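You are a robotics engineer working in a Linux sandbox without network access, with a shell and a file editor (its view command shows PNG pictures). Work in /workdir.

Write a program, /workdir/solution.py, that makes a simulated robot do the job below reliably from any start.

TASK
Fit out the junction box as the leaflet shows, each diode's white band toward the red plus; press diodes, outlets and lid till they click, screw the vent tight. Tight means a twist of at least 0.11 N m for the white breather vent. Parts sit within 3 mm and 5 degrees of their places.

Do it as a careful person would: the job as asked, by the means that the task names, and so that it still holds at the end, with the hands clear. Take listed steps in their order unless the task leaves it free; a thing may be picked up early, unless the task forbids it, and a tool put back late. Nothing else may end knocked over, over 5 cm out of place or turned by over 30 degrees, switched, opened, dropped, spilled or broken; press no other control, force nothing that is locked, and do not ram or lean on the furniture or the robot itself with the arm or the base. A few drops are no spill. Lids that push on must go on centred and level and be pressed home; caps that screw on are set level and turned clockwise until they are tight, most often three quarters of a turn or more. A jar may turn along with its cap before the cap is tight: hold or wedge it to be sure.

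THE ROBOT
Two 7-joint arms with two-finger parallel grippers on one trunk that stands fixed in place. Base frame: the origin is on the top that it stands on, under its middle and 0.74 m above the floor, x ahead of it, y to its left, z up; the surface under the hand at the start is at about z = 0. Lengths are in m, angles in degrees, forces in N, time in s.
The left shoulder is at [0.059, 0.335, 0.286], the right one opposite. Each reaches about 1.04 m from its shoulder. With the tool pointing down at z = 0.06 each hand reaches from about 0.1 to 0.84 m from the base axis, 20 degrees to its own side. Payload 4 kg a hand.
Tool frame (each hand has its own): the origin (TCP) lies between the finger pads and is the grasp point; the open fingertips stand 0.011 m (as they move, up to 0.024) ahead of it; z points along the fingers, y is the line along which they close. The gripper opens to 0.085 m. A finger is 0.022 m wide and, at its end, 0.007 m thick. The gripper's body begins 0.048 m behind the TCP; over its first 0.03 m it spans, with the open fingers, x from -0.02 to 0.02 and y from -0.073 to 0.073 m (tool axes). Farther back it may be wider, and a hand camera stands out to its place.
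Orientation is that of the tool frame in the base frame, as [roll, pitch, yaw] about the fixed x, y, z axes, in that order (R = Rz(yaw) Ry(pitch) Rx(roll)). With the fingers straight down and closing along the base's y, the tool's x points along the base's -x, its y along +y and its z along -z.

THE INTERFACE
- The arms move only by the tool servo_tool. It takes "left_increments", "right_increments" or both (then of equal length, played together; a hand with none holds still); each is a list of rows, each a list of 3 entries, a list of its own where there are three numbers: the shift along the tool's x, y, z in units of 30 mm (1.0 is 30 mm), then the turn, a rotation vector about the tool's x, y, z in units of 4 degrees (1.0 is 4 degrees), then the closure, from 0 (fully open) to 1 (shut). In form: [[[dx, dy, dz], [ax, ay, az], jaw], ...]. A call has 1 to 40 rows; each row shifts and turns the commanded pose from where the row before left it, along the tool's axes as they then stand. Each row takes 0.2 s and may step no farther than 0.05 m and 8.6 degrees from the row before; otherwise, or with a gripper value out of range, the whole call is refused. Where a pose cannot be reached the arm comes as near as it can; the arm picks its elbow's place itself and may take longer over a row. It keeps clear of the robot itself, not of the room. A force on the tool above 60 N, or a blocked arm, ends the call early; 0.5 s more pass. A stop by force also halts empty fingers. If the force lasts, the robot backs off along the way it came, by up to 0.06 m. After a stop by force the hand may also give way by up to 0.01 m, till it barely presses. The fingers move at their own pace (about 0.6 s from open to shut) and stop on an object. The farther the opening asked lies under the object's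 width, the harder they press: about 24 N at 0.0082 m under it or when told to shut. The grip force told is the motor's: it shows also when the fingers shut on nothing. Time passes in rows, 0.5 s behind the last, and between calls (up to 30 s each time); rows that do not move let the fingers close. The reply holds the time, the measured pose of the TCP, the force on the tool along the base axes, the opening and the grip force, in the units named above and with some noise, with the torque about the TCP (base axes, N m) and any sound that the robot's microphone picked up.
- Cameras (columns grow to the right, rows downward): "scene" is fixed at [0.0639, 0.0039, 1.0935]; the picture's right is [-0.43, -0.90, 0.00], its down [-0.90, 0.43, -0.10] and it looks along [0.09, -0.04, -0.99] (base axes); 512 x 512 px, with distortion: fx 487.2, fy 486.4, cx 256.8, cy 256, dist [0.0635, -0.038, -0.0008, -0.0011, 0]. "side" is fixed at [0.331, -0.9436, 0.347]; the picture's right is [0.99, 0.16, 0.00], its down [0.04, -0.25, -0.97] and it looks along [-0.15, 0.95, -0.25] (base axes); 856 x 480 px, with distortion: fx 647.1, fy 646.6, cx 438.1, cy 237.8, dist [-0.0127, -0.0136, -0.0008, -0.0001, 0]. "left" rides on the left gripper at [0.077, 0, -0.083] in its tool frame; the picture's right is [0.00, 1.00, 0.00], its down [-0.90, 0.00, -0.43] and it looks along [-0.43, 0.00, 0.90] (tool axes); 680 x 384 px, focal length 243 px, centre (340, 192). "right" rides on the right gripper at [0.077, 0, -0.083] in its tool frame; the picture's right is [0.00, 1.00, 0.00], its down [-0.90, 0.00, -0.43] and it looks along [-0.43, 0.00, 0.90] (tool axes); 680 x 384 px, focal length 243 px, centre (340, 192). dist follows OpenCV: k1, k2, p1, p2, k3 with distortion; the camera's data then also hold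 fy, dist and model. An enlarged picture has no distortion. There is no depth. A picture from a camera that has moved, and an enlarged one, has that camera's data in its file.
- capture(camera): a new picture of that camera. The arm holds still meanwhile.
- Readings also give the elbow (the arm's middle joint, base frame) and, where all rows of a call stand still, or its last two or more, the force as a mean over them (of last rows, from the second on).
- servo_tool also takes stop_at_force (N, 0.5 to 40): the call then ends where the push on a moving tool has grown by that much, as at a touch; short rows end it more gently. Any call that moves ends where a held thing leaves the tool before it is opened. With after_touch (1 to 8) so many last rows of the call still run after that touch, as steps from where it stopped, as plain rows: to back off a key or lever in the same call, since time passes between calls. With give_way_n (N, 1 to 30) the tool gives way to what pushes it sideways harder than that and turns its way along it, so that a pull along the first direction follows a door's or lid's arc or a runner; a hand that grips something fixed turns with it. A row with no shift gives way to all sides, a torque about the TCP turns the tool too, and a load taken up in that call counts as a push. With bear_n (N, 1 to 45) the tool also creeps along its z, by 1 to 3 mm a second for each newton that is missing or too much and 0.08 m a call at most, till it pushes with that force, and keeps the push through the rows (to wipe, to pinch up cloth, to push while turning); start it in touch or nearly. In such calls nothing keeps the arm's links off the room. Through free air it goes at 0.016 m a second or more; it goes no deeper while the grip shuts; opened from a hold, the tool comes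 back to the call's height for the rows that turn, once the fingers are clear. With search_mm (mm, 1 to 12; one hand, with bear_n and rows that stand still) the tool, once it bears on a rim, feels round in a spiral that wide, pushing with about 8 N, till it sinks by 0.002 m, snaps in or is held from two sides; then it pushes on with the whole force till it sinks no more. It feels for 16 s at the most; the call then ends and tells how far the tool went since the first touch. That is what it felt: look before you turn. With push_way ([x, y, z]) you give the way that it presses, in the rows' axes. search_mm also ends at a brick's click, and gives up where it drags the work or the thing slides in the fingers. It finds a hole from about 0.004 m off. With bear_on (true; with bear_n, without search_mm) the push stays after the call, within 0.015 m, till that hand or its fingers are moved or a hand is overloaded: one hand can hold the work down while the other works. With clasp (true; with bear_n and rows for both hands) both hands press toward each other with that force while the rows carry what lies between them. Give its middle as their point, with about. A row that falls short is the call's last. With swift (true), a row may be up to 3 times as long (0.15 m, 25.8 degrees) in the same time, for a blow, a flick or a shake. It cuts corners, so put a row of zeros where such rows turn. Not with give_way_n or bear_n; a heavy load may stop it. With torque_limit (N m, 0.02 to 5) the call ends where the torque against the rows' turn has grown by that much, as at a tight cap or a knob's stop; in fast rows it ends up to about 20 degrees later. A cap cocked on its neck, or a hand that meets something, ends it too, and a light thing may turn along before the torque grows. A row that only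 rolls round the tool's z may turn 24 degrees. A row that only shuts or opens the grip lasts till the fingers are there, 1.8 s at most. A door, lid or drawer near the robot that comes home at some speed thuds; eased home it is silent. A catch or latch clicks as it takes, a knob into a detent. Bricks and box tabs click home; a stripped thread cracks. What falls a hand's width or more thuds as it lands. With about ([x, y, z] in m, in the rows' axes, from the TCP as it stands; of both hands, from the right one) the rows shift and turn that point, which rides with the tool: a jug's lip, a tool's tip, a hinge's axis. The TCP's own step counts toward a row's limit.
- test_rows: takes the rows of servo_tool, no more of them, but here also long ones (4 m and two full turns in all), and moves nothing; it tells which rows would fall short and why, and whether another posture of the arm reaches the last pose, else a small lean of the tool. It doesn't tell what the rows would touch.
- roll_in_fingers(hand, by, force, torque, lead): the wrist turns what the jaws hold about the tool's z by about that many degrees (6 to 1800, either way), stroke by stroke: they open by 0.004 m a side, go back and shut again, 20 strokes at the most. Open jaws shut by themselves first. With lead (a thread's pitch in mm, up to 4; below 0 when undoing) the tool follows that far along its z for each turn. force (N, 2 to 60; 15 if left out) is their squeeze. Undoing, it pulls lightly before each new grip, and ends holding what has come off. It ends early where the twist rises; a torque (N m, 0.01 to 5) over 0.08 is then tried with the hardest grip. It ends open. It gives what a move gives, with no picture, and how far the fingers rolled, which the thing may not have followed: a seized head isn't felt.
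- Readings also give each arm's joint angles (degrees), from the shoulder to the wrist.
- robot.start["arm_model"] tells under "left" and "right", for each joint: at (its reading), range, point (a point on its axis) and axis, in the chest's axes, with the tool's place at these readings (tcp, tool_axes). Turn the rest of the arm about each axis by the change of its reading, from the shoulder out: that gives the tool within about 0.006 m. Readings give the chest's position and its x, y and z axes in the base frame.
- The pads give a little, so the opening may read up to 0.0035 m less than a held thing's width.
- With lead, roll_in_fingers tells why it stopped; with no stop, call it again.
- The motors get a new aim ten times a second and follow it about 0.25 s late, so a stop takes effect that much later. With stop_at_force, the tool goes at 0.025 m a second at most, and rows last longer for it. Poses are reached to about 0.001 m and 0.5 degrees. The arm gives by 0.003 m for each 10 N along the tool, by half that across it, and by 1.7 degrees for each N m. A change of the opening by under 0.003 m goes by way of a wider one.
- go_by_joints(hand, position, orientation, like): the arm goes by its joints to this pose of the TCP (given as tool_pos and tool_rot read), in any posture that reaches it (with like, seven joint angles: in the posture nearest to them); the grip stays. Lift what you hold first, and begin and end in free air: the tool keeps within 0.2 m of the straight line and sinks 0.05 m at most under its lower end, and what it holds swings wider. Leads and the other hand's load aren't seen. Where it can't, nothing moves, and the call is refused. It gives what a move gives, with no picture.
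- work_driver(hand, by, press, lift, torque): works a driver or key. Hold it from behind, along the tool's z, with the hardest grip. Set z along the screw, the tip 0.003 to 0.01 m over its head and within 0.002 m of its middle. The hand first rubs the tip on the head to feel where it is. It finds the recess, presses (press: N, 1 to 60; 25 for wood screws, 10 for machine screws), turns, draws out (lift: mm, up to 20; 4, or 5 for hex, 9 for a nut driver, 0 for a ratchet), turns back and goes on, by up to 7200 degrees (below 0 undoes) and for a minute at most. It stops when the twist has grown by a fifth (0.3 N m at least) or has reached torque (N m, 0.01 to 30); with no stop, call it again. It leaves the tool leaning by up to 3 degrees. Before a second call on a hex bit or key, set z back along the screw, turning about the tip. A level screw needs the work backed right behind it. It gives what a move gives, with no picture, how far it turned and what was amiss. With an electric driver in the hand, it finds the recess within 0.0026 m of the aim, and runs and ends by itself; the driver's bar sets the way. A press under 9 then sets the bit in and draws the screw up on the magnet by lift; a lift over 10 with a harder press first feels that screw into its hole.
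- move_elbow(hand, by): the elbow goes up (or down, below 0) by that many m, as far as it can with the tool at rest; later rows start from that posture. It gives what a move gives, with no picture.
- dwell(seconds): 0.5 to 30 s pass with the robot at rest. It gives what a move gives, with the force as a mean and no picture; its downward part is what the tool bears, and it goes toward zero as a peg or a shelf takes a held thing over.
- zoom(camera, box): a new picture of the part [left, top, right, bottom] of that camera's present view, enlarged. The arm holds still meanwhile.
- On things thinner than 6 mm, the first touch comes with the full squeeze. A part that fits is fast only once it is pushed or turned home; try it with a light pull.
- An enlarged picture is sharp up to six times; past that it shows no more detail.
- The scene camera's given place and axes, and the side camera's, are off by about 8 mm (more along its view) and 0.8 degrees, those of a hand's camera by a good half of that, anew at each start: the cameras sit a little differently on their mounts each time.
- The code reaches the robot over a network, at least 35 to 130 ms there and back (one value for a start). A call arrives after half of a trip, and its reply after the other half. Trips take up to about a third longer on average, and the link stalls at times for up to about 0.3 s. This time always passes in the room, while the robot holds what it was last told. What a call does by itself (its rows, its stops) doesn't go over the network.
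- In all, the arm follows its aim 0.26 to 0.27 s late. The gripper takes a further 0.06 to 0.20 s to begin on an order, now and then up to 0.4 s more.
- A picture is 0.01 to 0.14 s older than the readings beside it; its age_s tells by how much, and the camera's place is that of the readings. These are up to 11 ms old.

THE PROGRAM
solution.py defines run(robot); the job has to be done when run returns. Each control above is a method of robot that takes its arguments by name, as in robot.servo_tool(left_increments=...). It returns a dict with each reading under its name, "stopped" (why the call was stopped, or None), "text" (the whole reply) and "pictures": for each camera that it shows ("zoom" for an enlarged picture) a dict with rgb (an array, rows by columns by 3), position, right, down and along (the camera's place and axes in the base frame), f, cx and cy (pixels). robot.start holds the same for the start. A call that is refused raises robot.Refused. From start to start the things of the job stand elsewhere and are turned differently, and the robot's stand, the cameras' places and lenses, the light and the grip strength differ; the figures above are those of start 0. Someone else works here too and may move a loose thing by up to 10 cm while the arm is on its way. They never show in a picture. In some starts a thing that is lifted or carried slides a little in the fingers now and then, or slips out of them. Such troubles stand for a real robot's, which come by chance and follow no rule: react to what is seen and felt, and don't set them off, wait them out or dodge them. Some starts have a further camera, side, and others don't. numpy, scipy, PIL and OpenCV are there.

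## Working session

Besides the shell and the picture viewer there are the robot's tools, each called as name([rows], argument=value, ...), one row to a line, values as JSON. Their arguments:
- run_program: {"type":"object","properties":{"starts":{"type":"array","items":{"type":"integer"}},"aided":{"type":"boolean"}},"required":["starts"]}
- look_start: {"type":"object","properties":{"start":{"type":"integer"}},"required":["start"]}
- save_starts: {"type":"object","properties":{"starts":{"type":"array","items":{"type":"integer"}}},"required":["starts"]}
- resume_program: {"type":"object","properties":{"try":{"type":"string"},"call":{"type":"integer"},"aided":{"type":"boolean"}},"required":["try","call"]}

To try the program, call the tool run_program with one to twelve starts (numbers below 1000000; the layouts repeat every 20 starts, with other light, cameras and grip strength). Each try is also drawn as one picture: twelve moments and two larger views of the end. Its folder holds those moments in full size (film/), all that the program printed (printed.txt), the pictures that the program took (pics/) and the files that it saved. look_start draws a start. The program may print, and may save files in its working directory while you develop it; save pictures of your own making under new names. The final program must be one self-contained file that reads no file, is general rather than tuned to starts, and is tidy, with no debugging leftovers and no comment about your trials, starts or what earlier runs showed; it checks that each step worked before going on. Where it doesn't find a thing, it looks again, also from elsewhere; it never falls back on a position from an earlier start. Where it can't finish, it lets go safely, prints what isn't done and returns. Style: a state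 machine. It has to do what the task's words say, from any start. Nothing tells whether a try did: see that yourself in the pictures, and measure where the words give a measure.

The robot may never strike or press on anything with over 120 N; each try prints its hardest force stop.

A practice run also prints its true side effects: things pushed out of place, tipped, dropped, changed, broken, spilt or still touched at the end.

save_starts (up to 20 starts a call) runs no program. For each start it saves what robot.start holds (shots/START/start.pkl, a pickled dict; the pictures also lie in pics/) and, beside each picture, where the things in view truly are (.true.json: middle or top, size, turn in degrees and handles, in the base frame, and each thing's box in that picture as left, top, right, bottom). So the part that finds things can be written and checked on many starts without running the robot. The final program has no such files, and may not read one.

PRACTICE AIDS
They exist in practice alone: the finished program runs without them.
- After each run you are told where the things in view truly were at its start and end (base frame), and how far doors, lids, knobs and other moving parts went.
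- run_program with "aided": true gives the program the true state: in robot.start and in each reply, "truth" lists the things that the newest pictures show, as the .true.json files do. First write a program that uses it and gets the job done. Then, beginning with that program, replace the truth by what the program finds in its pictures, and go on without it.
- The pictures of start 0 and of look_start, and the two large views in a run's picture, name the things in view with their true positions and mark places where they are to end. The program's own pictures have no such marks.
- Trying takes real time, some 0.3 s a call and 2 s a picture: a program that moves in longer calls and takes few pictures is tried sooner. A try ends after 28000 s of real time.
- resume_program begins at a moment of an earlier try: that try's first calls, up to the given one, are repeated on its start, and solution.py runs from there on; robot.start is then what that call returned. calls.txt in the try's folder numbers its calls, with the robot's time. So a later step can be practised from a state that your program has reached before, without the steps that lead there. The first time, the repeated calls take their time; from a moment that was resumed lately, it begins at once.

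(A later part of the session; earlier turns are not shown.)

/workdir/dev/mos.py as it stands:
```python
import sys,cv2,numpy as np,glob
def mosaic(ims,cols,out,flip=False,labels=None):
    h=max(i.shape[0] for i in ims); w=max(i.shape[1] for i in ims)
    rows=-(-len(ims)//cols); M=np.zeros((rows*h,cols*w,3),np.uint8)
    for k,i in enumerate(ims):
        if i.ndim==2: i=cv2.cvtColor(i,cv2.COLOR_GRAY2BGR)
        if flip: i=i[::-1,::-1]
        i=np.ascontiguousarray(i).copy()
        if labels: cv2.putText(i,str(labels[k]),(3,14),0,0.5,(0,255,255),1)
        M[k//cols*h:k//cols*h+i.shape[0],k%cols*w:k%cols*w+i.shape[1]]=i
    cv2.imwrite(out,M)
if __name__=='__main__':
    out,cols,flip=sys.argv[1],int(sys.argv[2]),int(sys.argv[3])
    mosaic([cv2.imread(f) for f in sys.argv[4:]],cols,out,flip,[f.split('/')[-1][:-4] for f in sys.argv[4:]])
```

```bash
cd /workdir; cat src/70_job.py
```

```text
# ---------------------------------------------------------------- the job

IN_HAND = np.array([2, 0.3, 0.25, 0.7, 4, 1.5])
IN_NEST = np.array([1, 1, 0, 0, 0, 1])
IN_SEAT = np.array([0.5, 0.5, 0.2, 0.5, 0.5, 1])
TIGHT, THREAD = 0.16, 1.5    # the twist asked of the vent in N m, and its thread's pitch
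ASTRAY = 5.0                 # a part this far beside its seat has missed the way in
BESIDE_VENT = 35 * Y         # where the lid is pressed once the vent may be on it
SETBACKS_A_STEP = 24
COMPASS = np.array([frame(turn=heading * Z)[:3, 0] for heading in range(0, 360, 30)])
SEARCH_GRID = np.array(list(itertools.product((300, 140, 460), (0, -160, 160, -320, 320, -480, 480), [0.0])))


def stretch(arm, place):
    """How far a place is from where the arm works best."""
    return abs(np.linalg.norm((place - arm.shoulder)[:2]) - 430)


class State(Enum):
    SURVEY = auto()
    CALIBRATE = auto()
    FIND = auto()
    PICK = auto()
    NUDGE = auto()
    SET_DOWN = auto()
    CARRY = auto()
    INSERT = auto()
    PRESS = auto()
    SCREW = auto()
    CHECK = auto()
    SECURE = auto()
    RECOVER = auto()
    GIVE_UP = auto()
    FINISH = auto()
    DONE = auto()


AFTER_TROUBLE = {State.SECURE: State.SECURE, State.GIVE_UP: State.FINISH, State.FINISH: State.DONE}


class Job:
    """The state machine: each state is the method of its name, which returns the next state."""

    def __init__(self, robot):
        self.robot, self.ear = robot, Ear()
        self.arms = [Arm(robot, name, self.ear) for name in ("left", "right")]
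        self.trunk = Shape(MAST + [rod("white", arm.shoulder[:2], 110, (0, 360)) for arm in self.arms], 100)
        self.steps = list(STEPS)
        self.fitted = []             # each fitted part's kind and seat
        self.setbacks = 0
        self.scene_mount = np.eye(4)
        self.first_scene = self.scene = self.bench = self.housing = None
        self.sighted = []            # where the scene's camera, uncorrected, has the housing, if it has it
        self.visited = []            # places looked at since the scene's picture was taken
        self.laid = []               # where parts were last set down
        self.last_seen = None        # where the part in work was seen or left
        self.maybe_in_box = False    # whether it may have fallen into the box
        self.failed = []             # tool poses at which a pick came to nothing
        self.drags = []              # shifts by which it was to be dragged
        self.part = self.clutter = self.grip = self.seat = None
        self.held = None             # the part in the tool's frame

    def run(self):
        state = State.SURVEY
        while state is not State.DONE:
            try:
                state = getattr(self, state.name.lower())()
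            except (Setback, self.robot.Refused, *FAILED_FIT) as trouble:
                print(f"{state.name.lower()}: {trouble}")
                self.setbacks += 1
                state = AFTER_TROUBLE.get(state, State.RECOVER)
            if self.setbacks >= SETBACKS_A_STEP and state in (State.RECOVER, State.FIND, State.SECURE):
                state = State.GIVE_UP
        undone = [kind.name for kind, _ in self.steps] + ["a part whose catch has let go"] * self.ear.popped
        print("Not done: " + ", ".join(undone) if undone else "All parts are fitted.")

    # ------------------------------------------------------------ what is known

    @property
    def kind(self):
        return self.steps[0][0]

    @property
    def box_middle(self):
        return apply(self.housing, 20 * Z)

    def assembly(self):
        """The housing and the fitted parts with their poses, once the housing's is known well."""
        if self.bench is None:
            return []
        return [(HOUSING.shape, self.housing)] + [(kind.shape, self.housing @ seat) for kind, seat in self.fitted]

    def room(self, tool, opening, clutter=None):
        """How much room the hand has at that pose."""
        points = apply(tool, hand_points(opening))
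        low = points[points[:, 2] < max(70, points[:, 2].min() + 1)]
        rooms = [self.trunk.distance(points), 4 * low[:, 2]]
        if self.bench:
            rooms += [self.bench.room(points), distance_to(self.assembly(), low)]
        if clutter:
            rooms += [np.maximum(clutter.at(low), (low[:, 2] - 20) / 4)]
        return min(room.min() for room in rooms)

    def off_seat(self):
        """The held part's pose as seen from its seat."""
        return inverse(self.housing @ self.seat) @ self.arm.pose @ self.held

    def centred(self, tolerance):
        """Whether the held part is that nearly straight over its seat."""
        return np.hypot(*self.off_seat()[:2, 3]) < tolerance

    def has_entered(self):
        """Whether the held part has found the way into its seat."""
        return self.ear.clicked or (self.centred(ASTRAY) and self.off_seat()[2, 3] < self.kind.inside)

    def lies_flat(self):
        """Whether the part lies squarely on the bench."""
        return self.upward()[0] > 0.99 and apply(self.part, self.kind.shape.corners)[:, 2].min() < 1.5

    def stays_in_seat(self):
        """Whether the part lies in the way into its seat, and is not to be taken out again."""
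        seat = self.housing @ frame(self.steps[0][1])
        seat = raised(seat, np.clip(self.part[2, 3] - seat[2, 3], 0, min(self.kind.inside, 5)))
        return ((self.ear.clicked or self.kind is VENT or len(self.failed) < 2)
                and any(alike(seat, pose, 1.5, 9) for pose in self.kind.twins(self.part)))

    def upward(self):
        """How nearly one of the part's steady sides is up, that side, and the twin pose for which it is."""
        return max(((pose[2, :3] @ up, up, pose) for pose in self.kind.twins(self.part) for up in self.kind.ups),
                   key=lambda option: round(option[0], 6))

    def holding(self):
        """Whether the fingers, told to shut on a part, still have something between them."""
        if self.held is not None:
            self.arm.open_to(0)
        return self.held is not None and self.arm.opening > 2

    def fingers_fit(self):
        """Whether the fingers stand as far apart as the grip has them."""
        return -4 < self.arm.opening - self.grip.width < 1.6

    def failures(self, arm, tool):
        """How often that arm has failed at poses much like this one."""
        poses = [pose for other, pose in self.failed if other is arm]
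        return sum(alike(pose, tool, 60, 8) + 0.5 * alike(pose, tool, 60, 70) for pose in poses)

    # ------------------------------------------------------------ moving

    def travel(self, goal, height=CRUISE):
        def room(tool):
            return self.bench.room(apply(tool, hand_points(WIDEST))).min() if self.bench else np.inf

        self.arm.travel(goal, height, room)

    def bring(self, pose):
        """Takes the held part to a pose, passing over the box."""
        top = max(apply(place, shape.corners)[:, 2].max() for shape, place in self.assembly())
        self.travel(pose @ inverse(self.held), top + 10 + apply(self.held, self.kind.shape.corners)[:, 2].max())

    def park(self):
        if not alike(self.arm.pose, self.arm.berth, 20, 180):
            self.travel(self.arm.berth, ALOFT)
            self.arm.raise_elbow()

    def use(self, arm):
        if arm is not self.arm:
            self.park()
            self.arm = arm

    def approach(self):
        """Brings the open fingers astride the part, looking at it on the way."""
        arm, grip = self.arm, self.grip
        arm.closure = 1 - grip.opening / WIDEST
        self.travel(backed_off(self.part @ grip.pose, 55))
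        for distance in (20, 0):
            self.follow()
            if not arm.feel(backed_off(self.part @ grip.pose, distance), 5):
                if not alike(arm.pose, self.part @ grip.pose, 2, 5):
                    raise Setback(f"the fingers meet something beside the {self.kind.name}")
                arm.rise(0.5)
        self.follow()

    def lift(self):
        """Lifts the gripped part a little; tells whether it came freely, with nothing fixed between the fingers."""
        arm, shift = self.arm, self.way_out()
        if np.linalg.norm(arm.read("moment")) > 0.35 or np.linalg.norm(arm.read("ft_force")[:2]) > 9:
            return False
        if shift.any() and self.lies_flat():
            arm.feel(frame(shift + 1.5 * Z) @ arm.pose, 3)
        return arm.glide(raised(arm.pose, 12), 5, stop_at_force=12)

    def push_down(self, home, forces):
        """Pushes with the shut fingers toward that pose, harder till a click; tells how far they stay over it."""
        arm = self.arm
        arm.feel(raised(home, arm.pose[2, 3] - home[2, 3]), 5)
        arm.feel(raised(home, -3), 2)
        for force in forces:
            arm.bear(force, 10)
            if self.ear.clicked:
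                break
        proud = arm.pose[2, 3] - home[2, 3]
        arm.rise(15)
        return proud

    def let_go(self, opening=None):
        self.arm.open_to(opening or max(self.grip.width, self.arm.opening) + 8)
        self.last_seen = apply(self.arm.pose @ self.held, self.kind.middle)
        self.held = None
        self.arm.rise(25)

    # ------------------------------------------------------------ looking

    def viewpoints(self, arm, place, radius, height):
        """Two poses at that height that show all within radius of the place from different sides, or None."""
        options = []
        for side, heading in itertools.product(COMPASS, range(0, 360, 30)):
            pose = hand_pose((0, 0, height), heading)
            pose[:2, 3] = (place + 0.65 * height * side - apply(pose, arm.lens.eye))[:2]
            joints = arm.posture(pose)
            in_view = arm.lens.contains(arm.lens.project(apply(inverse(pose), place + radius * COMPASS))).all()
            if in_view and joints is not None and not self.failures(arm, pose) and self.room(pose, WIDEST) > 25:
                hidden = hidden_by(self.assembly(), apply(pose, arm.lens.eye), place + 8 * COMPASS).mean()
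                options.append((pose, side, arm.sign * joints[6], 600 * hidden + 5 * max(0.0, 110 - pose[0, 3])))
        pairs = []
        for first, second in itertools.permutations(options, 2):
            poses, sides, spins, costs = zip(first, second)
            if dot(*sides) < 0.8:
                turning = abs(spins[0] - arm.spin) + abs(spins[1] - spins[0])
                pairs.append((turning + 200 * dot(*sides) + sum(costs), poses))
        return min(pairs, key=lambda pair: pair[0])[1] if pairs else None

    def visit(self, place, radius):
        """Takes the handiest arm to each of two viewpoints of the place, yielding at each."""
        def effort(arm):
            return stretch(arm, place) + 100 * (arm is not self.arm)

        for rise, arm in itertools.product((0, 35, 70), sorted(self.arms, key=effort)):
            poses = self.viewpoints(arm, place, radius, max(CRUISE, 2.1 * radius) + rise)
            if poses:
                self.use(arm)
                arm.closure = 0.0
                for pose in poses:
                    self.failed.append((arm, pose))
                    self.travel(pose)
                    self.failed.pop()
                    yield
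                return

    def views(self, place, radius):
        """Pictures of all within radius of the place, from two sides."""
        return [self.arm.look(place, radius + 27, self.assembly()) for _ in self.visit(place, radius)]

    def scan(self, kind, place, anyhow=False):
        """Places where the thing may be, from a wide look around this one; those in the box first."""
        pictures = self.views(place, 105)
        if not pictures:
            return []
        sightings = locate(pictures, kind, kind.ups, place, 95)
        if anyhow:
            sightings += rummage(pictures, kind, place, 90, self.assembly())
        places = places_of(kind, sightings, 0.18 if anyhow else 0.25)[:4]
        if anyhow:
            places.sort(key=lambda found: any(np.abs(apply(inverse(self.housing), found)[:2]) > (55, 70)))
        return places

    def is_new(self, place):
        """Whether no hand has looked there since the scene's picture was taken."""
        return all(np.linalg.norm(place - other) > 15 for other in self.visited)

    def leads(self):
        """Yields places where the part may be, looking ever harder."""
        kind = self.kind
        if self.maybe_in_box:
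            yield from self.scan(kind, self.box_middle, anyhow=True)
        if self.last_seen is not None:
            yield self.last_seen
        elif self.scene:
            yield from itertools.islice(filter(self.is_new, comb(self.scene, kind, [Z])), 1)
        self.park()
        self.scene, self.visited = overview(self.robot, self.scene_mount), []
        self.bench = Bench(self.scene, self.housing)
        yield from filter(self.is_new, comb(self.scene, kind, kind.ups))
        yield from filter(self.is_new, arrivals(self.first_scene, self.scene, self.housing, self.assembly())[:3])
        yield from self.scan(kind, self.box_middle, anyhow=True)
        for place in filter(self.bench.includes, SEARCH_GRID):
            yield from self.scan(kind, place, anyhow=self.setbacks >= SETBACKS_A_STEP // 2)
        yield from apply(self.housing, list(itertools.product((-28, 28), (-45, 0, 45), [20])))

    def shows_another(self, pictures, place):
        """Whether what lies at the place is plainly a part of another kind."""
        return any(places_of(kind, locate(pictures, kind, kind.ups, place, 10), 0.6)
                   for kind in {kind for kind, _ in self.steps} - {self.kind, LID})

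    def inspect(self, place, again=True):
        """Looks closely at a place; tells whether the part in work lies there."""
        kind = self.kind
        pictures = self.views(place, kind.radius + 18)
        if not pictures:
            return False
        merit, pose = next(iter(locate(pictures, kind, kind.ups, place, 30)), (0, None))
        if merit < 0.6:
            merit, pose = ranked([(merit - 0.1, pose), *rummage(pictures, kind, place, 30, self.assembly())])[0]
        if merit < 0.33 or (merit < 0.6 and self.shows_another(pictures, apply(pose, kind.middle))):
            return False
        middle = apply(pose, kind.middle)
        if again and merit < 0.7 and np.linalg.norm((middle - place)[:2]) > 20:
            return self.inspect(middle, again=False)
        self.part, self.last_seen, self.clutter = pose, middle, None
        if apply(pose, kind.shape.corners)[:, 2].min() < 4:
            self.clutter = clutter_around(pictures, middle, self.assembly() + [(kind.shape, pose)])
        return True

    def glimpse(self, pose, slack, axes=None):
        """The part's pose from a close look at where it should be; None if it is not there."""
        kind = self.kind
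        picture = self.arm.look(apply(pose, kind.middle), kind.radius + 10, self.assembly())
< truncated lines 318-413 >
... = sum(shift @ other > 300 for other in self.drags)
            return 1000 * caught - 5 * room + 8 * repeats + np.linalg.norm(top + shift - self.box_middle) / 5

        self.drags.append(min(22 * COMPASS @ self.housing[:3, :3].T, key=drawback))
        return top, stages(self.drags[-1])

    def choose_touch(self, top, stages):
        """The arm, and the pose of its shut fingers on the part's top, that have room through these stages."""
        options = []
        for heading, offset in itertools.product(range(0, 360, 30), square(0, 2, 3).reshape(-1, 3)):
            tool = hand_pose(top + offset + fingertip(0) * Z, heading_of(self.housing) + heading)
            room = min(self.room(stage @ tool, 0) for stage in stages)
            for arm in self.arms if room > 0.8 else []:
                awkward = max(self.awkwardness(arm, stage @ tool) for stage in (stages[0], stages[-1]))
                options.append((squeeze(room) + offset @ offset + awkward, arm, tool))
        cost, arm, tool = min(options, key=lambda option: option[0], default=(np.inf, None, None))
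        if cost == np.inf:
            self.setbacks += SETBACKS_A_STEP // 4
            raise Setback(f"the fingers cannot get at the {self.kind.name}")
        return arm, tool

    def choose_push(self, spot):
        """The arm, and the pose of its shut fingers on that spot, that it takes least to get to."""
        tools = [hand_pose(spot + fingertip(0) * Z, heading_of(self.housing) + heading) for heading in (0, 180)]
        return min(itertools.product(self.arms, tools), key=lambda option: self.awkwardness(*option))

    def suits(self, arm, tool, opening):
        """Whether the arm can work at that pose over bare bench."""
        return (arm.posture(tool) is not None and arm.posture(raised(tool, 70)) is not None
                and not self.failures(arm, tool) and self.room(tool, opening, self.bench.gaps) > 3.5)

    def spots_at(self, place, up):
        """Yields the poses at a place in which the held part can be left with that axis up, and be taken again."""
        kind = self.kind
        steady = max(kind.ups, key=lambda axis: axis @ up)
        next_grips = [grip for grip in grips(kind, steady, [0], [0]) if grip.cost == 0]
        for heading in range(0, 360, 15):
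            spot, settled = (frame(place, heading * Z) @ kind.resting(axis) for axis in (up, steady))
            if (self.bench.gaps.at(apply(spot, kind.shape.corners)).min() > 6
                    and self.suits(self.arm, self.touchdown(spot), self.grip.opening)
                    and any(self.suits(taker, settled @ grip.pose, grip.opening)
                            for taker in self.arms for grip in next_grips)):
                yield spot

    def touchdown(self, spot):
        """The tool with the held part at that spot, or as near it as the fingertips let it come."""
        tool = spot @ inverse(self.held)
        return raised(tool, max(0.0, 1.5 - apply(tool, tip_corners(self.grip.opening))[:, 2].min()))

    def choose_spot(self):
        """A spot on bare bench for the held part: turned as the grip intends, or else as it hangs."""
        arm, kind = self.arm, self.kind
        places = np.array(list(itertools.product(range(160, 460, 15), range(-330, 331, 15), [0])), float)
        costs = [np.linalg.norm(place - arm.pose[:3, 3]) / 10 + stretch(arm, place) / 5 for place in places]
        costs -= np.minimum(self.bench.gaps.at(places), kind.radius + 40)
        costs += sum(1000 * (np.linalg.norm(places - other, axis=1) < 2 * kind.radius + 30) for other in self.laid)

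        def turning(spot):
            joints = arm.posture(self.touchdown(spot))
            return abs(arm.sign * joints[6] - arm.spin) + abs(joints[4])

        for up in (Z if self.grip.next_up is None else self.grip.next_up, -self.held[2, :3]):
            for place in places[np.argsort(costs)]:
                spots = list(self.spots_at(place, up))
                if spots:
                    return min(spots, key=turning)
        raise Setback("there is no room to set the part down")

    def way_out(self):
        """The least level shift after which the part can be lifted without catching on the box."""
        column = np.vstack([apply(raised(self.part, lift), self.kind.shape.points[::3]) for lift in range(2, 40, 6)])

        def cost(shift):
            return np.linalg.norm(shift) + squeeze(distance_to(self.assembly(), column + shift).min())

        shifts = [-length * self.housing[:3, 0] for length in range(0, 30, 3)]
        return min(shifts, key=cost)

    # ------------------------------------------------------------ the states

    def survey(self):
        """Takes both arms out of the scene camera's view, and finds roughly where the housing is."""
        for arm in self.arms:
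            self.use(arm)
        self.park()
        self.scene_mount[:] = np.eye(4)
        self.first_scene = self.scene = overview(self.robot, self.scene_mount)
        self.sighted = [place - HOUSING.middle for place in comb(self.scene, HOUSING, [Z])[:1]]
        scanned = (place for cell in SEARCH_GRID for place in self.scan(HOUSING, cell))
        place = next(itertools.chain(self.sighted, scanned), None)
        if place is None:
            self.setbacks += SETBACKS_A_STEP // 2
            raise Setback("the housing is not to be seen")
        self.housing = frame(place * (1, 1, 0))
        return State.CALIBRATE

    def calibrate(self):
        """Finds how each camera sits on its mount, from several views of the empty housing."""
        rough = self.housing[:3, 3]
        for arm in self.arms:
            self.use(arm)
            pictures, poses = [], []
            for spin, aside, height in ((-80, 0, 110), (-80, 90, 210), (80, -90, 210), (80, 0, 110)):
                self.travel(hand_pose(rough + height * Z, arm.bearing(rough) + 180 + spin) @ frame((-30, aside, 0)))
                picture = arm.look(rough + 20 * Z, 110)
                for _, pose in locate([picture], HOUSING, [Z], rough, 45)[:1]:
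                    pictures.append(picture)
                    poses.append(fit_at_any_depth(picture, HOUSING.shape, levelled(pose)))
            if len(pictures) < 3:
                raise Setback("the hand's camera does not find the housing")
            self.housing = fit_mount(pictures, HOUSING.shape, poses)
            if min(agreement(picture, HOUSING.shape, self.housing) for picture in pictures) < 0.55:
                raise Setback("the views of the housing disagree")
        for place in self.sighted:
            self.scene_mount[:] = inverse(self.scene.given) @ frame(self.housing[:3, 3] - place) @ self.scene.given
        self.bench = Bench(self.scene, self.housing)
        return State.FIND

    def find(self):
        """Follows the leads till the hand's camera has the next part."""
        for place in self.leads():
            if self.bench.includes(place):
                found = self.inspect(place)
                self.visited.append(place)
                if found:
                    self.maybe_in_box = False
                    return State.PICK
        self.setbacks += SETBACKS_A_STEP // 2
        raise Setback(f"no {self.kind.name} is to be seen")

    def pick(self):
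        """Grips the part, and lifts it unless it lies in its seat already."""
        choice = self.choose_grip() if len(self.failed) < 4 + 2 * len(self.drags) else None
        if choice is None:
            return State.NUDGE
        arm, self.grip, self.seat = choice
        grip, stays = self.grip, self.stays_in_seat()
        self.failed.append((arm, self.part @ grip.pose))
        self.use(arm)
        self.approach()
        arm.open_to(0)
        self.held = inverse(arm.pose) @ self.part
        self.held[1, 3] -= (self.held @ grip.pose @ PADS)[1, 3]
        if not (self.fingers_fit() and (stays or self.lift())):
            self.let_go(grip.opening)
            raise Setback(f"the {self.kind.name} does not come up in the fingers as it should")
        if stays:
            return State.INSERT
        self.sight_in_hand(4, 12)
        self.setbacks -= len(self.drags)
        self.failed, self.drags, self.ear.clicked = [], [], False
        return State.CARRY if grip.next_up is None else State.SET_DOWN

    def nudge(self):
        """Drags a part that cannot be gripped toward more room, by a light push on its top."""
        top, stages = self.choose_drag()
        arm, tool = self.choose_touch(top, stages)
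        self.setbacks += 1
        self.use(arm)
        arm.closure = 1.0
        self.travel(raised(tool, 30))
        if arm.feel(raised(tool, 4), 5) and not arm.feel(raised(tool, -8), 1):
            arm.bear(4, 6)
            arm.glide(stages[-1] @ arm.pose, 2, stop_at_force=8)
            self.last_seen = apply(stages[-2], self.last_seen)
        arm.rise(45)
        return State.FIND

    def set_down(self):
        """Stands the part on bare bench, turned as the grip allows, to take it anew."""
        arm = self.arm
        spot = self.choose_spot()
        self.setbacks += 1
        self.failed.append((arm, self.touchdown(spot)))
        self.bring(raised(spot, 30))
        self.failed.pop()
        seen = self.glimpse(arm.pose @ self.held, IN_HAND, arm.pose @ PADS)
        if seen is not None:
            self.held = inverse(arm.pose) @ seen
        if arm.feel(raised(self.touchdown(spot), 4), 5):
            arm.feel(raised(self.touchdown(spot), -4), 1)
        self.let_go()
        self.laid = self.laid[-1:] + [self.last_seen]
        return State.FIND

    def carry(self):
        """Brings the part just over its seat, measuring both with the same camera."""
        arm, kind = self.arm, self.kind
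        self.bring(raised(self.housing @ self.seat, max(kind.entry + 10, RIM + 10 - self.seat[2, 3])))
        self.sight_in_hand(1.2, 5)
        picture = arm.look(self.box_middle, 85, self.assembly()[1:] + [(kind.shape, arm.pose @ self.held)])
        self.housing = fit([picture], HOUSING.shape, self.housing, IN_NEST, 1.5)
        for tolerance in (0.4, 0.5, 0.6, 0.7):
            arm.feel(raised(self.housing @ self.seat @ inverse(self.held), kind.entry + 2.5), 5)
            if self.centred(tolerance):
                break
        return State.INSERT

    def insert(self):
        """Lowers the part till it touches, and feels for the way in if it does not sink."""
        arm, kind = self.arm, self.kind
        arm.feel(raised(arm.pose, kind.halt - self.off_seat()[2, 3] - 2), 1.5)
        arm.bear(6, 6)
        for force in (10, 12, 14):
            if self.has_entered() or not self.centred(ASTRAY):
                break
            arm.bear(force, 5, search_mm=3)
            arm.bear(force - 2, 8)
        if not self.has_entered():
            self.maybe_in_box = True
            raise Setback(f"the {kind.name} does not go in")
        if kind is VENT:
            return State.SCREW
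        self.let_go()
        return State.PRESS if kind.clicks and not self.ear.clicked else State.CHECK

    def press(self):
        """Presses on the part's top with the shut fingers till it clicks."""
        arm, kind = self.arm, self.kind
        home = hand_pose(apply(self.housing @ self.seat, (kind.top + fingertip(0)) * Z), heading_of(arm.pose @ DOWN))
        arm.open_to(0)
        if arm.opening > 3:
            arm.open_to(60)
            raise Setback(f"the {kind.name} stands out of its seat")
        proud = self.push_down(home, (22, 32, 42))
        arm.open_to(60)
        if proud > 0.5 and not self.ear.clicked:
            raise Setback(f"the {kind.name} does not click")
        self.ear.clicked = True
        return State.CHECK

    def screw(self):
        """Turns the vent clockwise till its twist has risen."""
        arm = self.arm
        for _ in range(3):
            arm.reading = arm.call("roll_in_fingers", hand=arm.name, by=900, force=15, torque=TIGHT, lead=THREAD)
            if arm.reading["stopped"] or self.ear.popped:
                break
        reason = arm.reading["stopped"] or "the twist does not rise"
        self.let_go()
        if self.ear.popped:
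            return State.SECURE
        if "rose to the torque" not in reason:
            raise Setback(f"the vent is not tight: {reason}")
        return State.CHECK

    def check(self):
        """Looks whether the part sits in its seat, if need be from several sides."""
        seat = self.housing @ self.seat
        views = itertools.chain([None], self.visit(apply(seat, self.kind.middle), self.kind.radius))
        if not any(self.sits_at(seat) for _ in views):
            raise Setback(f"the {self.kind.name} does not sit in its seat")
        self.fitted.append((self.steps.pop(0)[0], self.seat))
        self.setbacks, self.last_seen, self.ear.clicked, self.failed, self.drags = 0, None, False, [], []
        return State.FIND if self.steps and not self.ear.popped else State.SECURE

    def secure(self):
        """After a pop, and at the end, presses once more on each part with a catch that can be reached."""
        lids = [(kind, seat @ frame(BESIDE_VENT)) for kind, seat in self.fitted if kind is LID]
        self.setbacks += SETBACKS_A_STEP // 6
        for kind, seat in lids or [(kind, seat) for kind, seat in self.fitted if kind.clicks]:
            arm, home = self.choose_push(apply(self.housing @ seat, kind.top * Z))
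            self.use(arm)
            arm.closure = 1.0
            self.travel(raised(home, 25))
            if self.push_down(home, [26]) > 2:
                raise Setback(f"the {kind.name} stands out of its seat")
            if self.ear.clicked:
                print(f"secure: the {kind.name} had come loose, and has clicked again")
            self.ear.clicked = False
        self.ear.popped = False
        return State.FIND if self.steps else State.FINISH

    def recover(self):
        """Backs off, and sets down what is still held; a part that is gone is sought anew."""
        arm = self.arm
        if self.bench is None:
            return State.SURVEY
        if self.holding():
            arm.rise(np.clip(CRUISE - arm.pose[2, 3], 0, 20))
            return State.SET_DOWN
        if self.held is not None:
            self.maybe_in_box = np.linalg.norm(arm.pose[:3, 3] - self.box_middle) < 250
            self.held = self.scene = self.last_seen = None
        arm.rise(max(0.0, CRUISE - arm.pose[2, 3]))
        return State.FIND

    def give_up(self):
        """Leaves what is held on bare bench."""
        if self.holding():
            self.set_down()
        return State.FINISH

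    def finish(self):
        """Lowers what may still be held till it touches, and takes the hand away."""
        if self.holding():
            self.arm.feel(raised(self.arm.pose, -self.arm.pose[2, 3]), 5)
            self.let_go()
        self.arm.rise(max(0.0, CRUISE - self.arm.pose[2, 3]))
        self.park()
        return State.DONE


def run(robot):
    Job(robot).run()
```

```bash
cd /workdir; sed -n 312,415p src/70_job.py; cat src/50_bench.py; cat dev/t24.py
```

```text
        return True

    def glimpse(self, pose, slack, axes=None):
        """The part's pose from a close look at where it should be; None if it is not there."""
        kind = self.kind
        picture = self.arm.look(apply(pose, kind.middle), kind.radius + 10, self.assembly())
        pose = best_fit(picture, kind.shape, pose, slack, axes)
        coloured = has_band(picture, pose) if kind is DIODE else has_hue([picture], kind.shape, pose)
        return pose if coloured and agreement(picture, kind.shape, pose) > 0.55 else None

    def follow(self):
        """Measures the lying part anew from where the hand is, unless the box is in the way."""
        eye = apply(self.arm.pose, self.arm.lens.eye)
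        edges = apply(self.part, self.kind.shape.outline(apply(inverse(self.part), eye))[0])
        if hidden_by(self.assembly(), eye, edges).mean() < 0.35:
            self.part = self.sight(self.part, ON_BENCH)

    def sight(self, pose, slack, axes=None):
        pose = self.glimpse(pose, slack, axes)
        if pose is None:
            raise Setback(f"the {self.kind.name} is not where it should be")
        return pose

    def sits_at(self, seat):
        pose = self.glimpse(seat, IN_SEAT)
        return pose is not None and alike(pose, seat, 2, 4)

    def sight_in_hand(self, shift, turn):
        """Measures the part in the fingers anew, and that it has moved there by no more than this."""
        if not self.fingers_fit():
            raise Setback(f"the fingers do not hold the {self.kind.name}")
        tool, before = self.arm.pose, self.held
        self.held = inverse(tool) @ self.sight(tool @ before, IN_HAND, tool @ PADS)
        slip = self.held @ inverse(before)
        if not (alike(PADS, slip @ PADS, shift, turn) and alike(before, self.held, shift + 0.8, turn)):
            raise Setback(f"the {self.kind.name} has slid in the fingers")

    # ------------------------------------------------------------ choosing

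    def seat_for(self, arm, grip):
        """Of the seat's twin poses the one that suits the arm and the grip, or None."""
        options = []
        for seat in self.kind.twins(frame(self.steps[0][1])):
            tool = raised(self.housing @ seat @ grip.pose, self.kind.halt)
            joints = arm.posture(tool)
            if joints is not None and abs(joints[6]) < 164 and arm.posture(raised(tool, 45)) is not None:
                options.append((-abs(joints[6]), seat, tool))
        return next((seat for _, seat, tool in ranked(options) if self.room(tool, grip.width + 6) > 0.5), None)

    def tightness(self, grip):
        """What the lack of room for a grip costs; too much where the fingers would meet the box, open or closing."""
        tool = self.part @ grip.pose
        closing = self.room(tool, grip.width - 1)
        if closing < 0.4 or self.room(tool, grip.opening) < 0.4:
            return np.inf
        return squeeze(min(closing, self.room(tool, grip.opening, self.clutter)))

    def awkwardness(self, arm, tool):
        """What it costs to take a part with that arm and pose."""
        joints = arm.posture(tool)
        if joints is None or arm.posture(backed_off(tool, 70)) is None:
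            return np.inf
        change = abs(arm.sign * joints[6] - arm.spin) / 100 if arm is self.arm else 15
        return change + 20 * self.failures(arm, tool) + stretch(arm, tool[:3, 3]) / 10

    def choose_grip(self):
        """The best arm and grip for the part as it lies and the seat that goes with them, or None."""
        _, up, self.part = self.upward()
        ways, stays, assembly = grips(self.kind, up), self.stays_in_seat(), self.assembly()
        if not self.lies_flat():
            ways = [grip for grip in ways if (grip.next_up is None) == stays]
        best, lowest = None, 400
        for grip in itertools.takewhile(lambda way: way.cost < lowest, ways):
            tool = self.part @ grip.pose
            if distance_to(assembly[:1], apply(tool, tip_corners(grip.opening))).min() < 0.4:
                continue
            for arm in self.arms:
                cost = grip.cost + scantness(self.kind, grip)
                cost += self.awkwardness(arm, tool) if cost < lowest else 0
                cost += self.tightness(grip) if cost < lowest else 0
                seat = self.seat_for(arm, grip) if cost < lowest and grip.next_up is None else None
                if cost < lowest and (seat is not None or grip.next_up is not None):
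                    best, lowest = (arm, grip, seat), cost
        return best

    def choose_drag(self):
        """The part's top, and the stages of a level motion that squares it to the box and gains it most room."""
        edges = apply(self.part, self.kind.shape.points)
        top = edges[edges[:, 2] > edges[:, 2].max() - 2].mean(axis=0)
        around = np.vstack([edges[::5] + 12 * side for side in COMPASS])
        axis = min((inverse(self.housing) @ self.part)[:3, :3].T, key=lambda column: abs(column[2]))
        turn = 45 - (np.degrees(np.arctan2(axis[1], axis[0])) + 45) % 90

        def stages(shift):
            return [frame(top + share * shift, share * turn * Z) @ frame(-top) for share in (0, 0.2, 0.5, 1)]

        def drawback(shift):
            caught = np.mean([distance_to(self.assembly(), apply(stage, edges)) < -1 for stage in stages(shift)])
            beside = apply(stages(shift)[-1], around)
            rooms = [distance_to(self.assembly(), beside), self.trunk.distance(beside) / 4]
            room = np.min(rooms + [self.clutter.at(beside)] if self.clutter else rooms, axis=0).clip(max=8).mean()
            repeats = sum(shift @ other > 300 for other in self.drags)
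            return 1000 * caught - 5 * room + 8 * repeats + np.linalg.norm(top + shift - self.box_middle) / 5

# ---------------------------------------------------------------- the bench and what stands on it

DISTRICTS = [(x, y) for y in (0, -350, 350) for x in (125, 465)]
DISTRICT_RADIUS = 180
WORK_AREA, BACK = 480, 290   # how far around the housing parts are sought, and how far behind it a hand may go
MAST = [rod("grey", (0, 0), 110, (0, 50)), rod("grey", (0, 0), 90, (0, 900)), box("grey", (0, 75), 70, (75, 115))]


def overview(robot, mount):
    """The scene camera's whole view, pieced together from enlarged pictures."""
    whole = dict(robot.start["pictures"]["scene"])
    size = np.array(np.shape(whole["rgb"])[1::-1])
    whole.update({key: 3 * whole[key] for key in ("f", "cx", "cy")}, rgb=np.zeros((*3 * size[::-1], 3), np.uint8))
    for corner in itertools.product((0, 0.325, 0.65), repeat=2):
        window = np.r_[size * corner, size * corner + 0.35 * size].round().astype(int).tolist()
        tile = robot.zoom(camera="scene", box=window)["pictures"]["zoom"]
        scale = whole["f"] / tile["f"]
        shift = [whole[key] - 0.5 - scale * (tile[key] - 0.5) for key in ("cx", "cy")]
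        cv2.warpAffine(np.asarray(tile["rgb"], np.uint8), np.c_[scale * np.eye(2), shift], (3 * size).tolist(),
                       whole["rgb"], borderMode=cv2.BORDER_TRANSPARENT)
    return Picture(whole, mount)


def places_of(kind, sightings, least):
    """The distinct places of the sightings with at least that merit, the best first."""
    places = []
    for merit, pose in ranked(sightings):
        place = apply(pose, kind.middle)
        if merit > least and all(np.linalg.norm(place - other) > 20 for other in places):
            places.append(place)
    return places


def comb(picture, kind, ups):
    """Places all over the bench where the thing may be, the best first."""
    sightings = [locate([picture], kind, ups, centre, DISTRICT_RADIUS) for centre in DISTRICTS]
    return places_of(kind, itertools.chain(*sightings), 0.25)


def arrivals(before, after, housing, known):
    """Places where the later picture shows something new, other than the known shapes; nearest the housing first."""
    centre = apply(housing, 8 * Z)
    old, new = (Patch(picture, centre, WORK_AREA, 2) for picture in (before, after))
    change = new.tints - old.tints
    change = (change - cv2.blur(change, (70, 70))) / COLOUR_MARGIN
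    changed = (dot(change, change) > 4) & (new.maps["bench"] < 0.3) & new.seen
    changed[changed] = ~hidden_by(known, after.eye, new.points[changed])
    labels, count = ndimage.label(ndimage.binary_opening(changed, iterations=2))
    places = [new.points[labels == label].mean(axis=0) for label in range(1, count + 1)]
    return sorted(places, key=lambda place: np.linalg.norm(place - centre))


class Chart:
    """A quantity over the cells of a patch."""

    def __init__(self, patch, values):
        self.patch, self.values = patch, values

    def at(self, points):
        cells = (points - self.patch.centre) / self.patch.cell + self.patch.half
        return ndimage.map_coordinates(self.values, [cells[..., 1], cells[..., 0]], order=1, mode="nearest")


def gaps(patch, free):
    """A chart of how far it is to the nearest cell that is not free; below zero within those."""
    return Chart(patch, patch.cell * (ndimage.distance_transform_edt(free) - ndimage.distance_transform_edt(~free)))


class Bench:
    """Where the bench is bare, and how high things may rise from it behind and beside the work."""

    def __init__(self, picture, housing):
        patch = Patch(picture, housing[:3, 3], 700, 3)
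        bare = patch.maps["bench"] > 0.3
        regions = ndimage.label(ndimage.binary_opening(bare))[0]
        self.gaps = gaps(patch, (regions > 0) & (np.bincount(regions.ravel())[regions] > 800))
        big = ndimage.distance_transform_edt(self.gaps.values > -90) * patch.cell < 92
        offsets = patch.points - patch.centre
        behind, outlying = offsets[..., 0], np.linalg.norm(offsets, axis=-1) > WORK_AREA
        leaflets = -1.5 * self.gaps.values * (big & (behind > 0))
        fixtures = 130 * (outlying & (behind > -100) & (self.gaps.values < -10))
        self.heights = Chart(patch, np.max([leaflets, fixtures, 1000 * (behind > BACK)], axis=0))

    def includes(self, place):
        """Whether a place lies in the work area, and not in one of the big things."""
        place = place * (1, 1, 0)
        return np.linalg.norm(place - self.gaps.patch.centre) < WORK_AREA + 40 and self.room(place[None])[0] > 0

    def room(self, points):
        """How far points are from the big things."""
        heights = self.heights.at(points)
        return np.where(heights > 1, 0.55 * (points[:, 2] - heights), np.inf)


def clutter_around(pictures, centre, known):
    """Gaps to whatever covers the bench near the centre, other than the known shapes."""
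    free = False
    for picture in pictures:
        patch = Patch(picture, (centre[0], centre[1], 4), 70, 0.7)
        covered = np.any([~patch.paint(shape, pose, patch.half)["bench"] for shape, pose in known], axis=0)
        free = free | (patch.maps["bench"] > 0.1) | ndimage.binary_dilation(covered, iterations=3)
    return gaps(patch, ~ndimage.binary_opening(~free, iterations=3))
import json,glob,cv2,numpy as np,itertools,core as C,u
from t21 import Fake,rd
from mos import mosaic
run='../runs/039_start120'
fs=sorted(glob.glob(run+'/pics/*_zoom.png'),key=lambda f:int(f.split('/')[-1].split('_')[0]))
sc=[f for f in fs if json.load(open(f[:-3]+'json'))['position'][2]>0.8]
print([f[-12:-9] for f in sc[::9]])
F=Fake(run); F.t=iter(sc); mount=np.eye(4)
P=[C.overview(F,mount) for _ in sc[::9]]
H=C.frame((378,-80,0)); pl=C.comb(P[0],C.HOUSING,[C.Z])[0]-C.HOUSING.middle
mount[:]=C.inverse(P[0].given)@C.frame(H[:3,3]-pl)@P[0].given
ims=[]
for p in P:
    b=C.Bench(p,H); L=C.comb(p,C.LID,[C.Z]); print([(x.round(),b.includes(x)) for x in L], b.includes(np.array([457,-281,11.])))
    ims.append(cv2.resize(p.rgb[:,:,::-1].astype(np.uint8),(512,512),interpolation=cv2.INTER_AREA))
mosaic(ims,3,'../view/a.png')
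i=fs.index(sc[9]); g=fs[i-10:i]+fs[i+9:i+14]
mosaic([cv2.resize(cv2.imread(f),(300,170),interpolation=cv2.INTER_AREA) for f in g],5,'../view/b.png',labels=[f.split('/')[-1] for f in g])
for p in P:
    b=C.Bench(p,H); print([tuple(int(v) for v in g[:2]) for g in C.SEARCH_GRID if not b.includes(g)])
pos={}
for f in glob.glob('../runs/*/pics/000_scene.json'):
    pos[int(f.split('start')[1].split('/')[0])]=json.load(open(f))['position']
a=np.array(list(pos.values())); print(len(a),np.percentile(a,[0,5,25,50,75,95,100],axis=0),pos[120])
print(sorted((round(v[1],2),round(v[0],2),round(v[2],2),k) for k,v in pos.items() if abs(v[1])>.25))
```

```bash
cd /workdir; cat src/40_arm.py; ls runs | tail -5; ls runs/$(ls runs | tail -1)
```

```text
# ---------------------------------------------------------------- the arms

UPPER_ARM, FOREARM, WRIST_TO_TCP = 421.0, 314.0, 310.0
REACH = 705.0                # how far from the shoulder the wrist goes with ease
WIDEST = 85.0
CRUISE = 100.0               # TCP height at which an empty hand clears everything on the bench
ALOFT = 180.0                # TCP height at which the arm may change its posture
PADS = frame(18 * Z)         # where the fingers hold a part
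DOWN = frame(turn=(0, 180, 0))
HAND_BODY = [box("black", 40, 130, (-100, -55)), box("black", (-55, 40), 80, (-300, -82)),
             box("black", (40, 100), 34, (-170, -84))]


class Setback(Exception):
    """A step did not work out."""


def fingertip(opening):
    """How far the fingertips stand ahead of the TCP."""
    return float(np.interp(opening, (0, 14, 22, 42, 64, 75, 85), (23.9, 24.2, 24.0, 22.1, 18.0, 14.8, 10.8)))


def fingers(opening):
    tip, half = fingertip(opening), opening / 2
    links = ((22, 7, (tip - 38, tip)), (16, 13, (tip - 38, tip - 6.5)), (30, 16, (-60, tip - 37)),
             (30, 34, (-60, tip - 43)))
    return [box("black", width, (side * half, side * (half + thickness)), span)
            for width, thickness, span in links for side in BOTH]


def hand_pose(at, heading, lean=0.0):
    """Fingers down; at heading zero they close along y and the camera is on the robot's side."""
    return frame(at, (0, 0, heading)) @ DOWN @ frame(turn=(0, lean, 0))


def raised(pose, by):
    return frame((0, 0, by)) @ pose


def backed_off(tool, by):
    """The tool drawn up as steeply as it can be without coming nearer to what is between the fingers."""
    return frame(by * unit(Z - tool[2, 1] * tool[:3, 1])) @ tool


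def between(start, end, stride, swing):
    """Evenly spaced poses after start up to end."""
    shift, turn = end[:3, 3] - start[:3, 3], turn_of(inverse(start) @ end)
    count = int(max(np.linalg.norm(shift) / stride, np.linalg.norm(turn) / swing)) + 1
    return [frame(shift * k / count) @ start @ frame(turn=turn * k / count) for k in range(1, count + 1)]


def kept_at(pose, point, centre, least, most=np.inf):
    """The pose shifted level so that the point is at least, and at most, that far from the centre."""
    away = point[:2] - centre[:2]
    return frame((*(unit(away) * np.clip(np.linalg.norm(away), least, most) - away), 0)) @ pose


class Ear:
    """What has been heard of catches: a click as one takes, a pop as one lets go."""

    def __init__(self):
        self.clicked = self.popped = False

    def note(self, reply):
        for sound in re.findall("snap|click|pop", "".join(re.findall("heard:.*", reply["text"]))):
            self.clicked = sound != "pop"
            self.popped |= sound == "pop"


class Arm:
    """One arm with its gripper and its camera."""

    def __init__(self, robot, name, ear):
        self.robot, self.name, self.ear, self.reading = robot, name, ear, robot.start
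        self.sign = 1 if name == "right" else -1
        joints = 1000 * (np.array(robot.start["arm_model"][name]["point"]) + robot.start["chest position"])
        self.shoulder = np.r_[joints[0, :2], joints[1, 2]]
        self.other_arm = self.shoulder * (1, -1, 1) + 50 * X
        self.closure, self.trail = 0.0, []
        self.mount = np.eye(4)
        self.lens = Picture(robot.start["pictures"][name], self.mount)
        self.lens.given = inverse(self.pose) @ self.lens.given

    def call(self, control, **arguments):
        reply = getattr(self.robot, control)(**arguments)
        self.ear.note(reply)
        return reply

    def read(self, what):
        return np.array(self.reading[f"{self.name}_{what}"], float)

    @property
    def pose(self):
        turn = Rotation.from_euler("xyz", self.read("tool_rot"), degrees=True)
        return frame(1000 * self.read("tool_pos"), turn.as_rotvec(degrees=True))

    @property
    def opening(self):
        return 1000 * float(self.read("gripper_width"))

    @property
    def spin(self):
        return self.sign * self.read("joint angles")[6]

    @property
    def twisted(self):
        joints = self.read("joint angles")
        return joints[1] < -15 or abs(joints[2]) > 85 or joints[5] < 0

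    def bearing(self, point):
        return np.degrees(np.arctan2(point[1] - self.shoulder[1], point[0] - self.shoulder[0]))

    def posture(self, pose):
        """Joint angles with the elbow up, or None where the pose is out of easy reach."""
        wrist = apply(pose, (0, 0, -WRIST_TO_TCP))
        line = wrist - self.shoulder
        span = np.linalg.norm(line)
        if not 262 < span < REACH or np.linalg.norm((wrist - self.other_arm)[:2]) < 165:
            return None
        at_wrist = np.degrees(np.arccos((FOREARM ** 2 + span ** 2 - UPPER_ARM ** 2) / (2 * FOREARM * span)))
        at_shoulder = np.degrees(np.arccos((UPPER_ARM ** 2 + span ** 2 - FOREARM ** 2) / (2 * UPPER_ARM * span)))
        slope, bearing = np.degrees(np.arccos(line[2] / span)), self.bearing(wrist)
        forearm = frame(turn=(0, 0, bearing)) @ frame(turn=(0, slope + at_wrist, 0))
        hand = forearm[:3, :3].T @ pose[:3, :3]
        twist, bend, spin = np.degrees([np.arctan2(hand[1, 2], hand[0, 2]), np.arccos(np.clip(hand[2, 2], -1, 1)),
                                        np.arctan2(hand[2, 1], hand[2, 0])])
        least_bend = np.degrees(np.arccos(pose[:3, 2] @ line / span)) - at_wrist
        if abs(bearing) > 125 or abs(twist) > 85 or least_bend < 8 or bend > 108 or abs(spin) > 168:
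            return None
        return np.array([self.sign * bearing, slope - at_shoulder, 0, at_wrist + at_shoulder,
                         -self.sign * twist, bend, self.sign * spin])

    def rows(self, poses):
        steps = [inverse(a) @ b for a, b in zip([self.pose] + poses, poses)]
        return [[(step[:3, 3] / 30).tolist(), (turn_of(step) / 4).tolist(), self.closure] for step in steps]

    def rest(self, count):
        return [[[0, 0, 0], [0, 0, 0], self.closure]] * count

    def play(self, rows, **options):
        """Runs rows; tells whether they all ran."""
        for first in range(0, len(rows), 40):
            self.reading = self.call("servo_tool", **{f"{self.name}_increments": rows[first:first + 40]}, **options)
            if self.reading["stopped"]:
                return False
        return True

    def can_follow(self, poses):
        sparse = poses[::-(len(poses) // 40 + 1)][::-1]
        return "fall short" not in self.call("test_rows", **{f"{self.name}_increments": self.rows(sparse)})["text"]

    def glide(self, goal, stride=20.0, **options):
        """A straight move, stride a row."""
        return self.play(self.rows(between(self.pose, goal, stride, 6)) + self.rest(1), **options)

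    def feel(self, goal, stride):
        """A slow straight move that ends at a touch; tells whether it got there untouched."""
        return self.glide(goal, stride, stop_at_force=4)

    def bear(self, force, rows, **options):
        """Pushes straight down."""
        self.play(self.rest(rows), bear_n=force, push_way=(-self.pose[2, :3]).tolist(), **options)

    def rise(self, by):
        """Goes straight up, taking back first what the arm gave under a push."""
        self.glide(raised(self.pose, by + 0.45 * max(0.0, self.read("ft_force")[2] - 1)), 10)

    def _heading(self, pose, joints):
        """The pose's heading, with whole turns counted as the wrist's joints have them."""
        upright = Rotation.align_vectors([-Z], [pose[:3, 2]])[0].apply(pose[:3, 1])
        heading = np.degrees(np.arctan2(-upright[0], upright[1]))
        near = self.bearing(pose[:3, 3]) + 180 + self.sign * joints[6]
        return heading + 360 * round((near - heading) / 360)

    def _within_reach(self, pose):
        wrist = apply(pose, (0, 0, -WRIST_TO_TCP))
        pose = kept_at(pose, wrist, self.shoulder, 290, np.sqrt(REACH ** 2 - (wrist - self.shoulder)[2] ** 2))
        for post in (np.zeros(3), self.other_arm):
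            pose = kept_at(pose, pose[:3, 3], post, 175)
        return pose

    def route(self, goal, joints, height):
        """Up, over with the fingers straight down, and down, turning the way that the last joint has room for."""
        ends = [raised(pose, max(0.0, height - pose[2, 3])) for pose in (self.pose, goal)]
        first, last = (np.r_[pose[:3, 3], self._heading(pose, spin)]
                       for pose, spin in zip(ends, (self.read("joint angles"), joints)))
        count = int(max(np.linalg.norm((last - first)[:3]) / 36, abs(last[3] - first[3]) / 8)) + 2
        sweep = [self._within_reach(hand_pose(state[:3], state[3])) for state in np.linspace(first, last, count)]
        return self._through([ends[0], *sweep, ends[1], goal])

    def _through(self, corners):
        poses = [self.pose]
        for corner in corners:
            if not np.allclose(corner, poses[-1], atol=1e-4):
                poses += between(poses[-1], corner, 45, 8.4)
        return poses[1:] or poses

    def travel(self, goal, height, room):
        """Goes to the goal, at least that high and higher where room(pose) runs short on the way."""
        joints = self.posture(goal)
        if joints is None:
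            raise Setback("a pose is out of reach")
        for attempt in range(3):
            if attempt == 2:
                self._retrace()
            if attempt or self.twisted:
                self._straighten()
            wanted = min(20, room(self.pose) - 1, room(goal) - 1)
            for level in np.linspace(height, 330, 7):
                poses = self.route(goal, joints, level)
                if min(map(room, poses)) >= wanted:
                    break
            if self.can_follow(poses):
                self.trail = poses
                if not self.play(self.rows(poses) + self.rest(2)):
                    raise Setback(self.reading["stopped"])
                return
        raise Setback("the arm finds no way to a pose")

    def _retrace(self):
        """Goes back along the last journey, high over the bench."""
        nearest = np.argmin([np.linalg.norm(pose - self.pose) for pose in self.trail] or [0])
        poses = [raised(pose, max(0.0, ALOFT - pose[2, 3])) for pose in [self.pose, *self.trail[nearest::-1]]]
        self.play(self.rows(self._through(poses)))

    def raise_elbow(self):
        self.reading = self.call("move_elbow", hand=self.name, by=0.3)

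    def _straighten(self):
        """Takes up the elbow-up posture again, high over the bench."""
        above = self._within_reach(raised(self.pose, max(0.0, ALOFT - self.pose[2, 3])))
        self.glide(raised(self.pose, above[2, 3] - self.pose[2, 3]), 40)
        self.glide(above, 40)
        self.raise_elbow()
        joints = self.posture(self.pose)
        if self.twisted and joints is not None:
            self.reading = self.call("go_by_joints", hand=self.name, position=self.read("tool_pos").tolist(),
                                     orientation=self.read("tool_rot").tolist(), like=joints.tolist())

    @property
    def berth(self):
        """A pose out on the arm's own side, clear of the other arm and of the scene camera's view."""
        place = np.r_[self.shoulder[:2] + (130, -self.sign * 320), 230]
        return hand_pose(place, self.bearing(place) + 180 + np.clip(self.spin, -110, 110))

    def open_to(self, opening):
        self.closure = float(np.clip(1 - opening / WIDEST, 0, 1))
        self.play(self.rest(2))

    def look(self, point, radius, screens=()):
        """A picture, enlarged so as to show just what lies within radius of the point."""
        self.lens.mount = self.mount
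        local = apply(inverse(self.pose), point)
        size = np.array(self.lens.rgb.shape[1::-1])
        depth = max(apply(inverse(self.lens.camera), local)[2], 1)
        half = size * np.clip(self.lens.focal * radius / depth / size[1], 1 / 12, 0.45)
        middle = np.clip(self.lens.project(local), half, size - half)
        window = np.r_[middle - half, middle + half].round().astype(int).tolist()
        picture = Picture(self.call("zoom", camera=self.name, box=window)["pictures"]["zoom"], self.mount,
                          [(Shape(fingers(self.opening), 50), self.pose), *screens])
        picture.given = self.pose @ self.lens.given
        return picture
039_start124
039_start125
039_start126
039_start127
039_start128
calls.txt
film
film.png
pics
printed.txt
solution.py
```

```bash
cd /workdir/dev; cat ../runs/039_start120/printed.txt; OMP_NUM_THREADS=1 python3 t24.py; cat build.sh; cat ed.py
```

```text
carry: the diode has slid in the fingers
pick: the fingers do not hold the lid
find: no lid is to be seen
find: no lid is to be seen
Not done: lid, vent
['009', '433', '666']
[(array([ 457., -284.,   11.]), np.True_)] True
[] True
[] True
[(300, 480), (140, 480), (460, -480), (460, 480)]
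[(300, 480), (140, 480), (460, -320), (460, -480), (460, 480)]
[(300, 480), (140, 480), (460, -320), (460, -480), (460, 480)]
112 [[-0.3   -0.665  0.614]
 [-0.21  -0.221  0.97 ]
 [-0.094 -0.073  1.007]
 [-0.029  0.022  1.042]
 [ 0.058  0.081  1.128]
 [ 0.164  0.253  1.403]
 [ 0.55   0.689  1.474]] [-0.2002, -0.3549, 1.3536]
[(-0.67, 0.55, 0.61, 53), (-0.37, -0.13, 1.27, 3), (-0.35, -0.2, 1.35, 120), (-0.31, -0.16, 1.29, 30), (0.25, -0.2, 1.39, 61), (0.25, -0.08, 1.0, 8), (0.26, -0.04, 1.39, 100), (0.27, -0.07, 1.33, 9), (0.27, 0.12, 1.0, 42), (0.31, 0.05, 0.99, 49), (0.69, 0.44, 0.67, 40)]
#!/bin/bash
# usage: build.sh [extra dev files...]
cd /workdir
python3 - "$@" <<'P'
import sys,glob
parts=[open(f).read().strip('\n') for f in sorted(glob.glob('src/*.py'))]
core='\n\n\n'.join(parts)+'\n'
open('dev/core.py','w').write(core)
open('solution.py','w').write(core+''.join('\n\n'+open(f).read() for f in sys.argv[1:]))
P
def sub(f,a,b,n=1):
    f='/workdir/src/'+f if '/' not in f else f
    s=open(f).read(); assert s.count(a)>=1,(f,a); open(f,'w').write(s.replace(a,b) if n==0 else s.replace(a,b,n))
def block(f,a,b,new):
    f='/workdir/src/'+f if '/' not in f else f
    s=open(f).read(); i=s.index(a); j=s.index(b,i) if b else len(s); open(f,'w').write(s[:i]+new+s[j:])
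```

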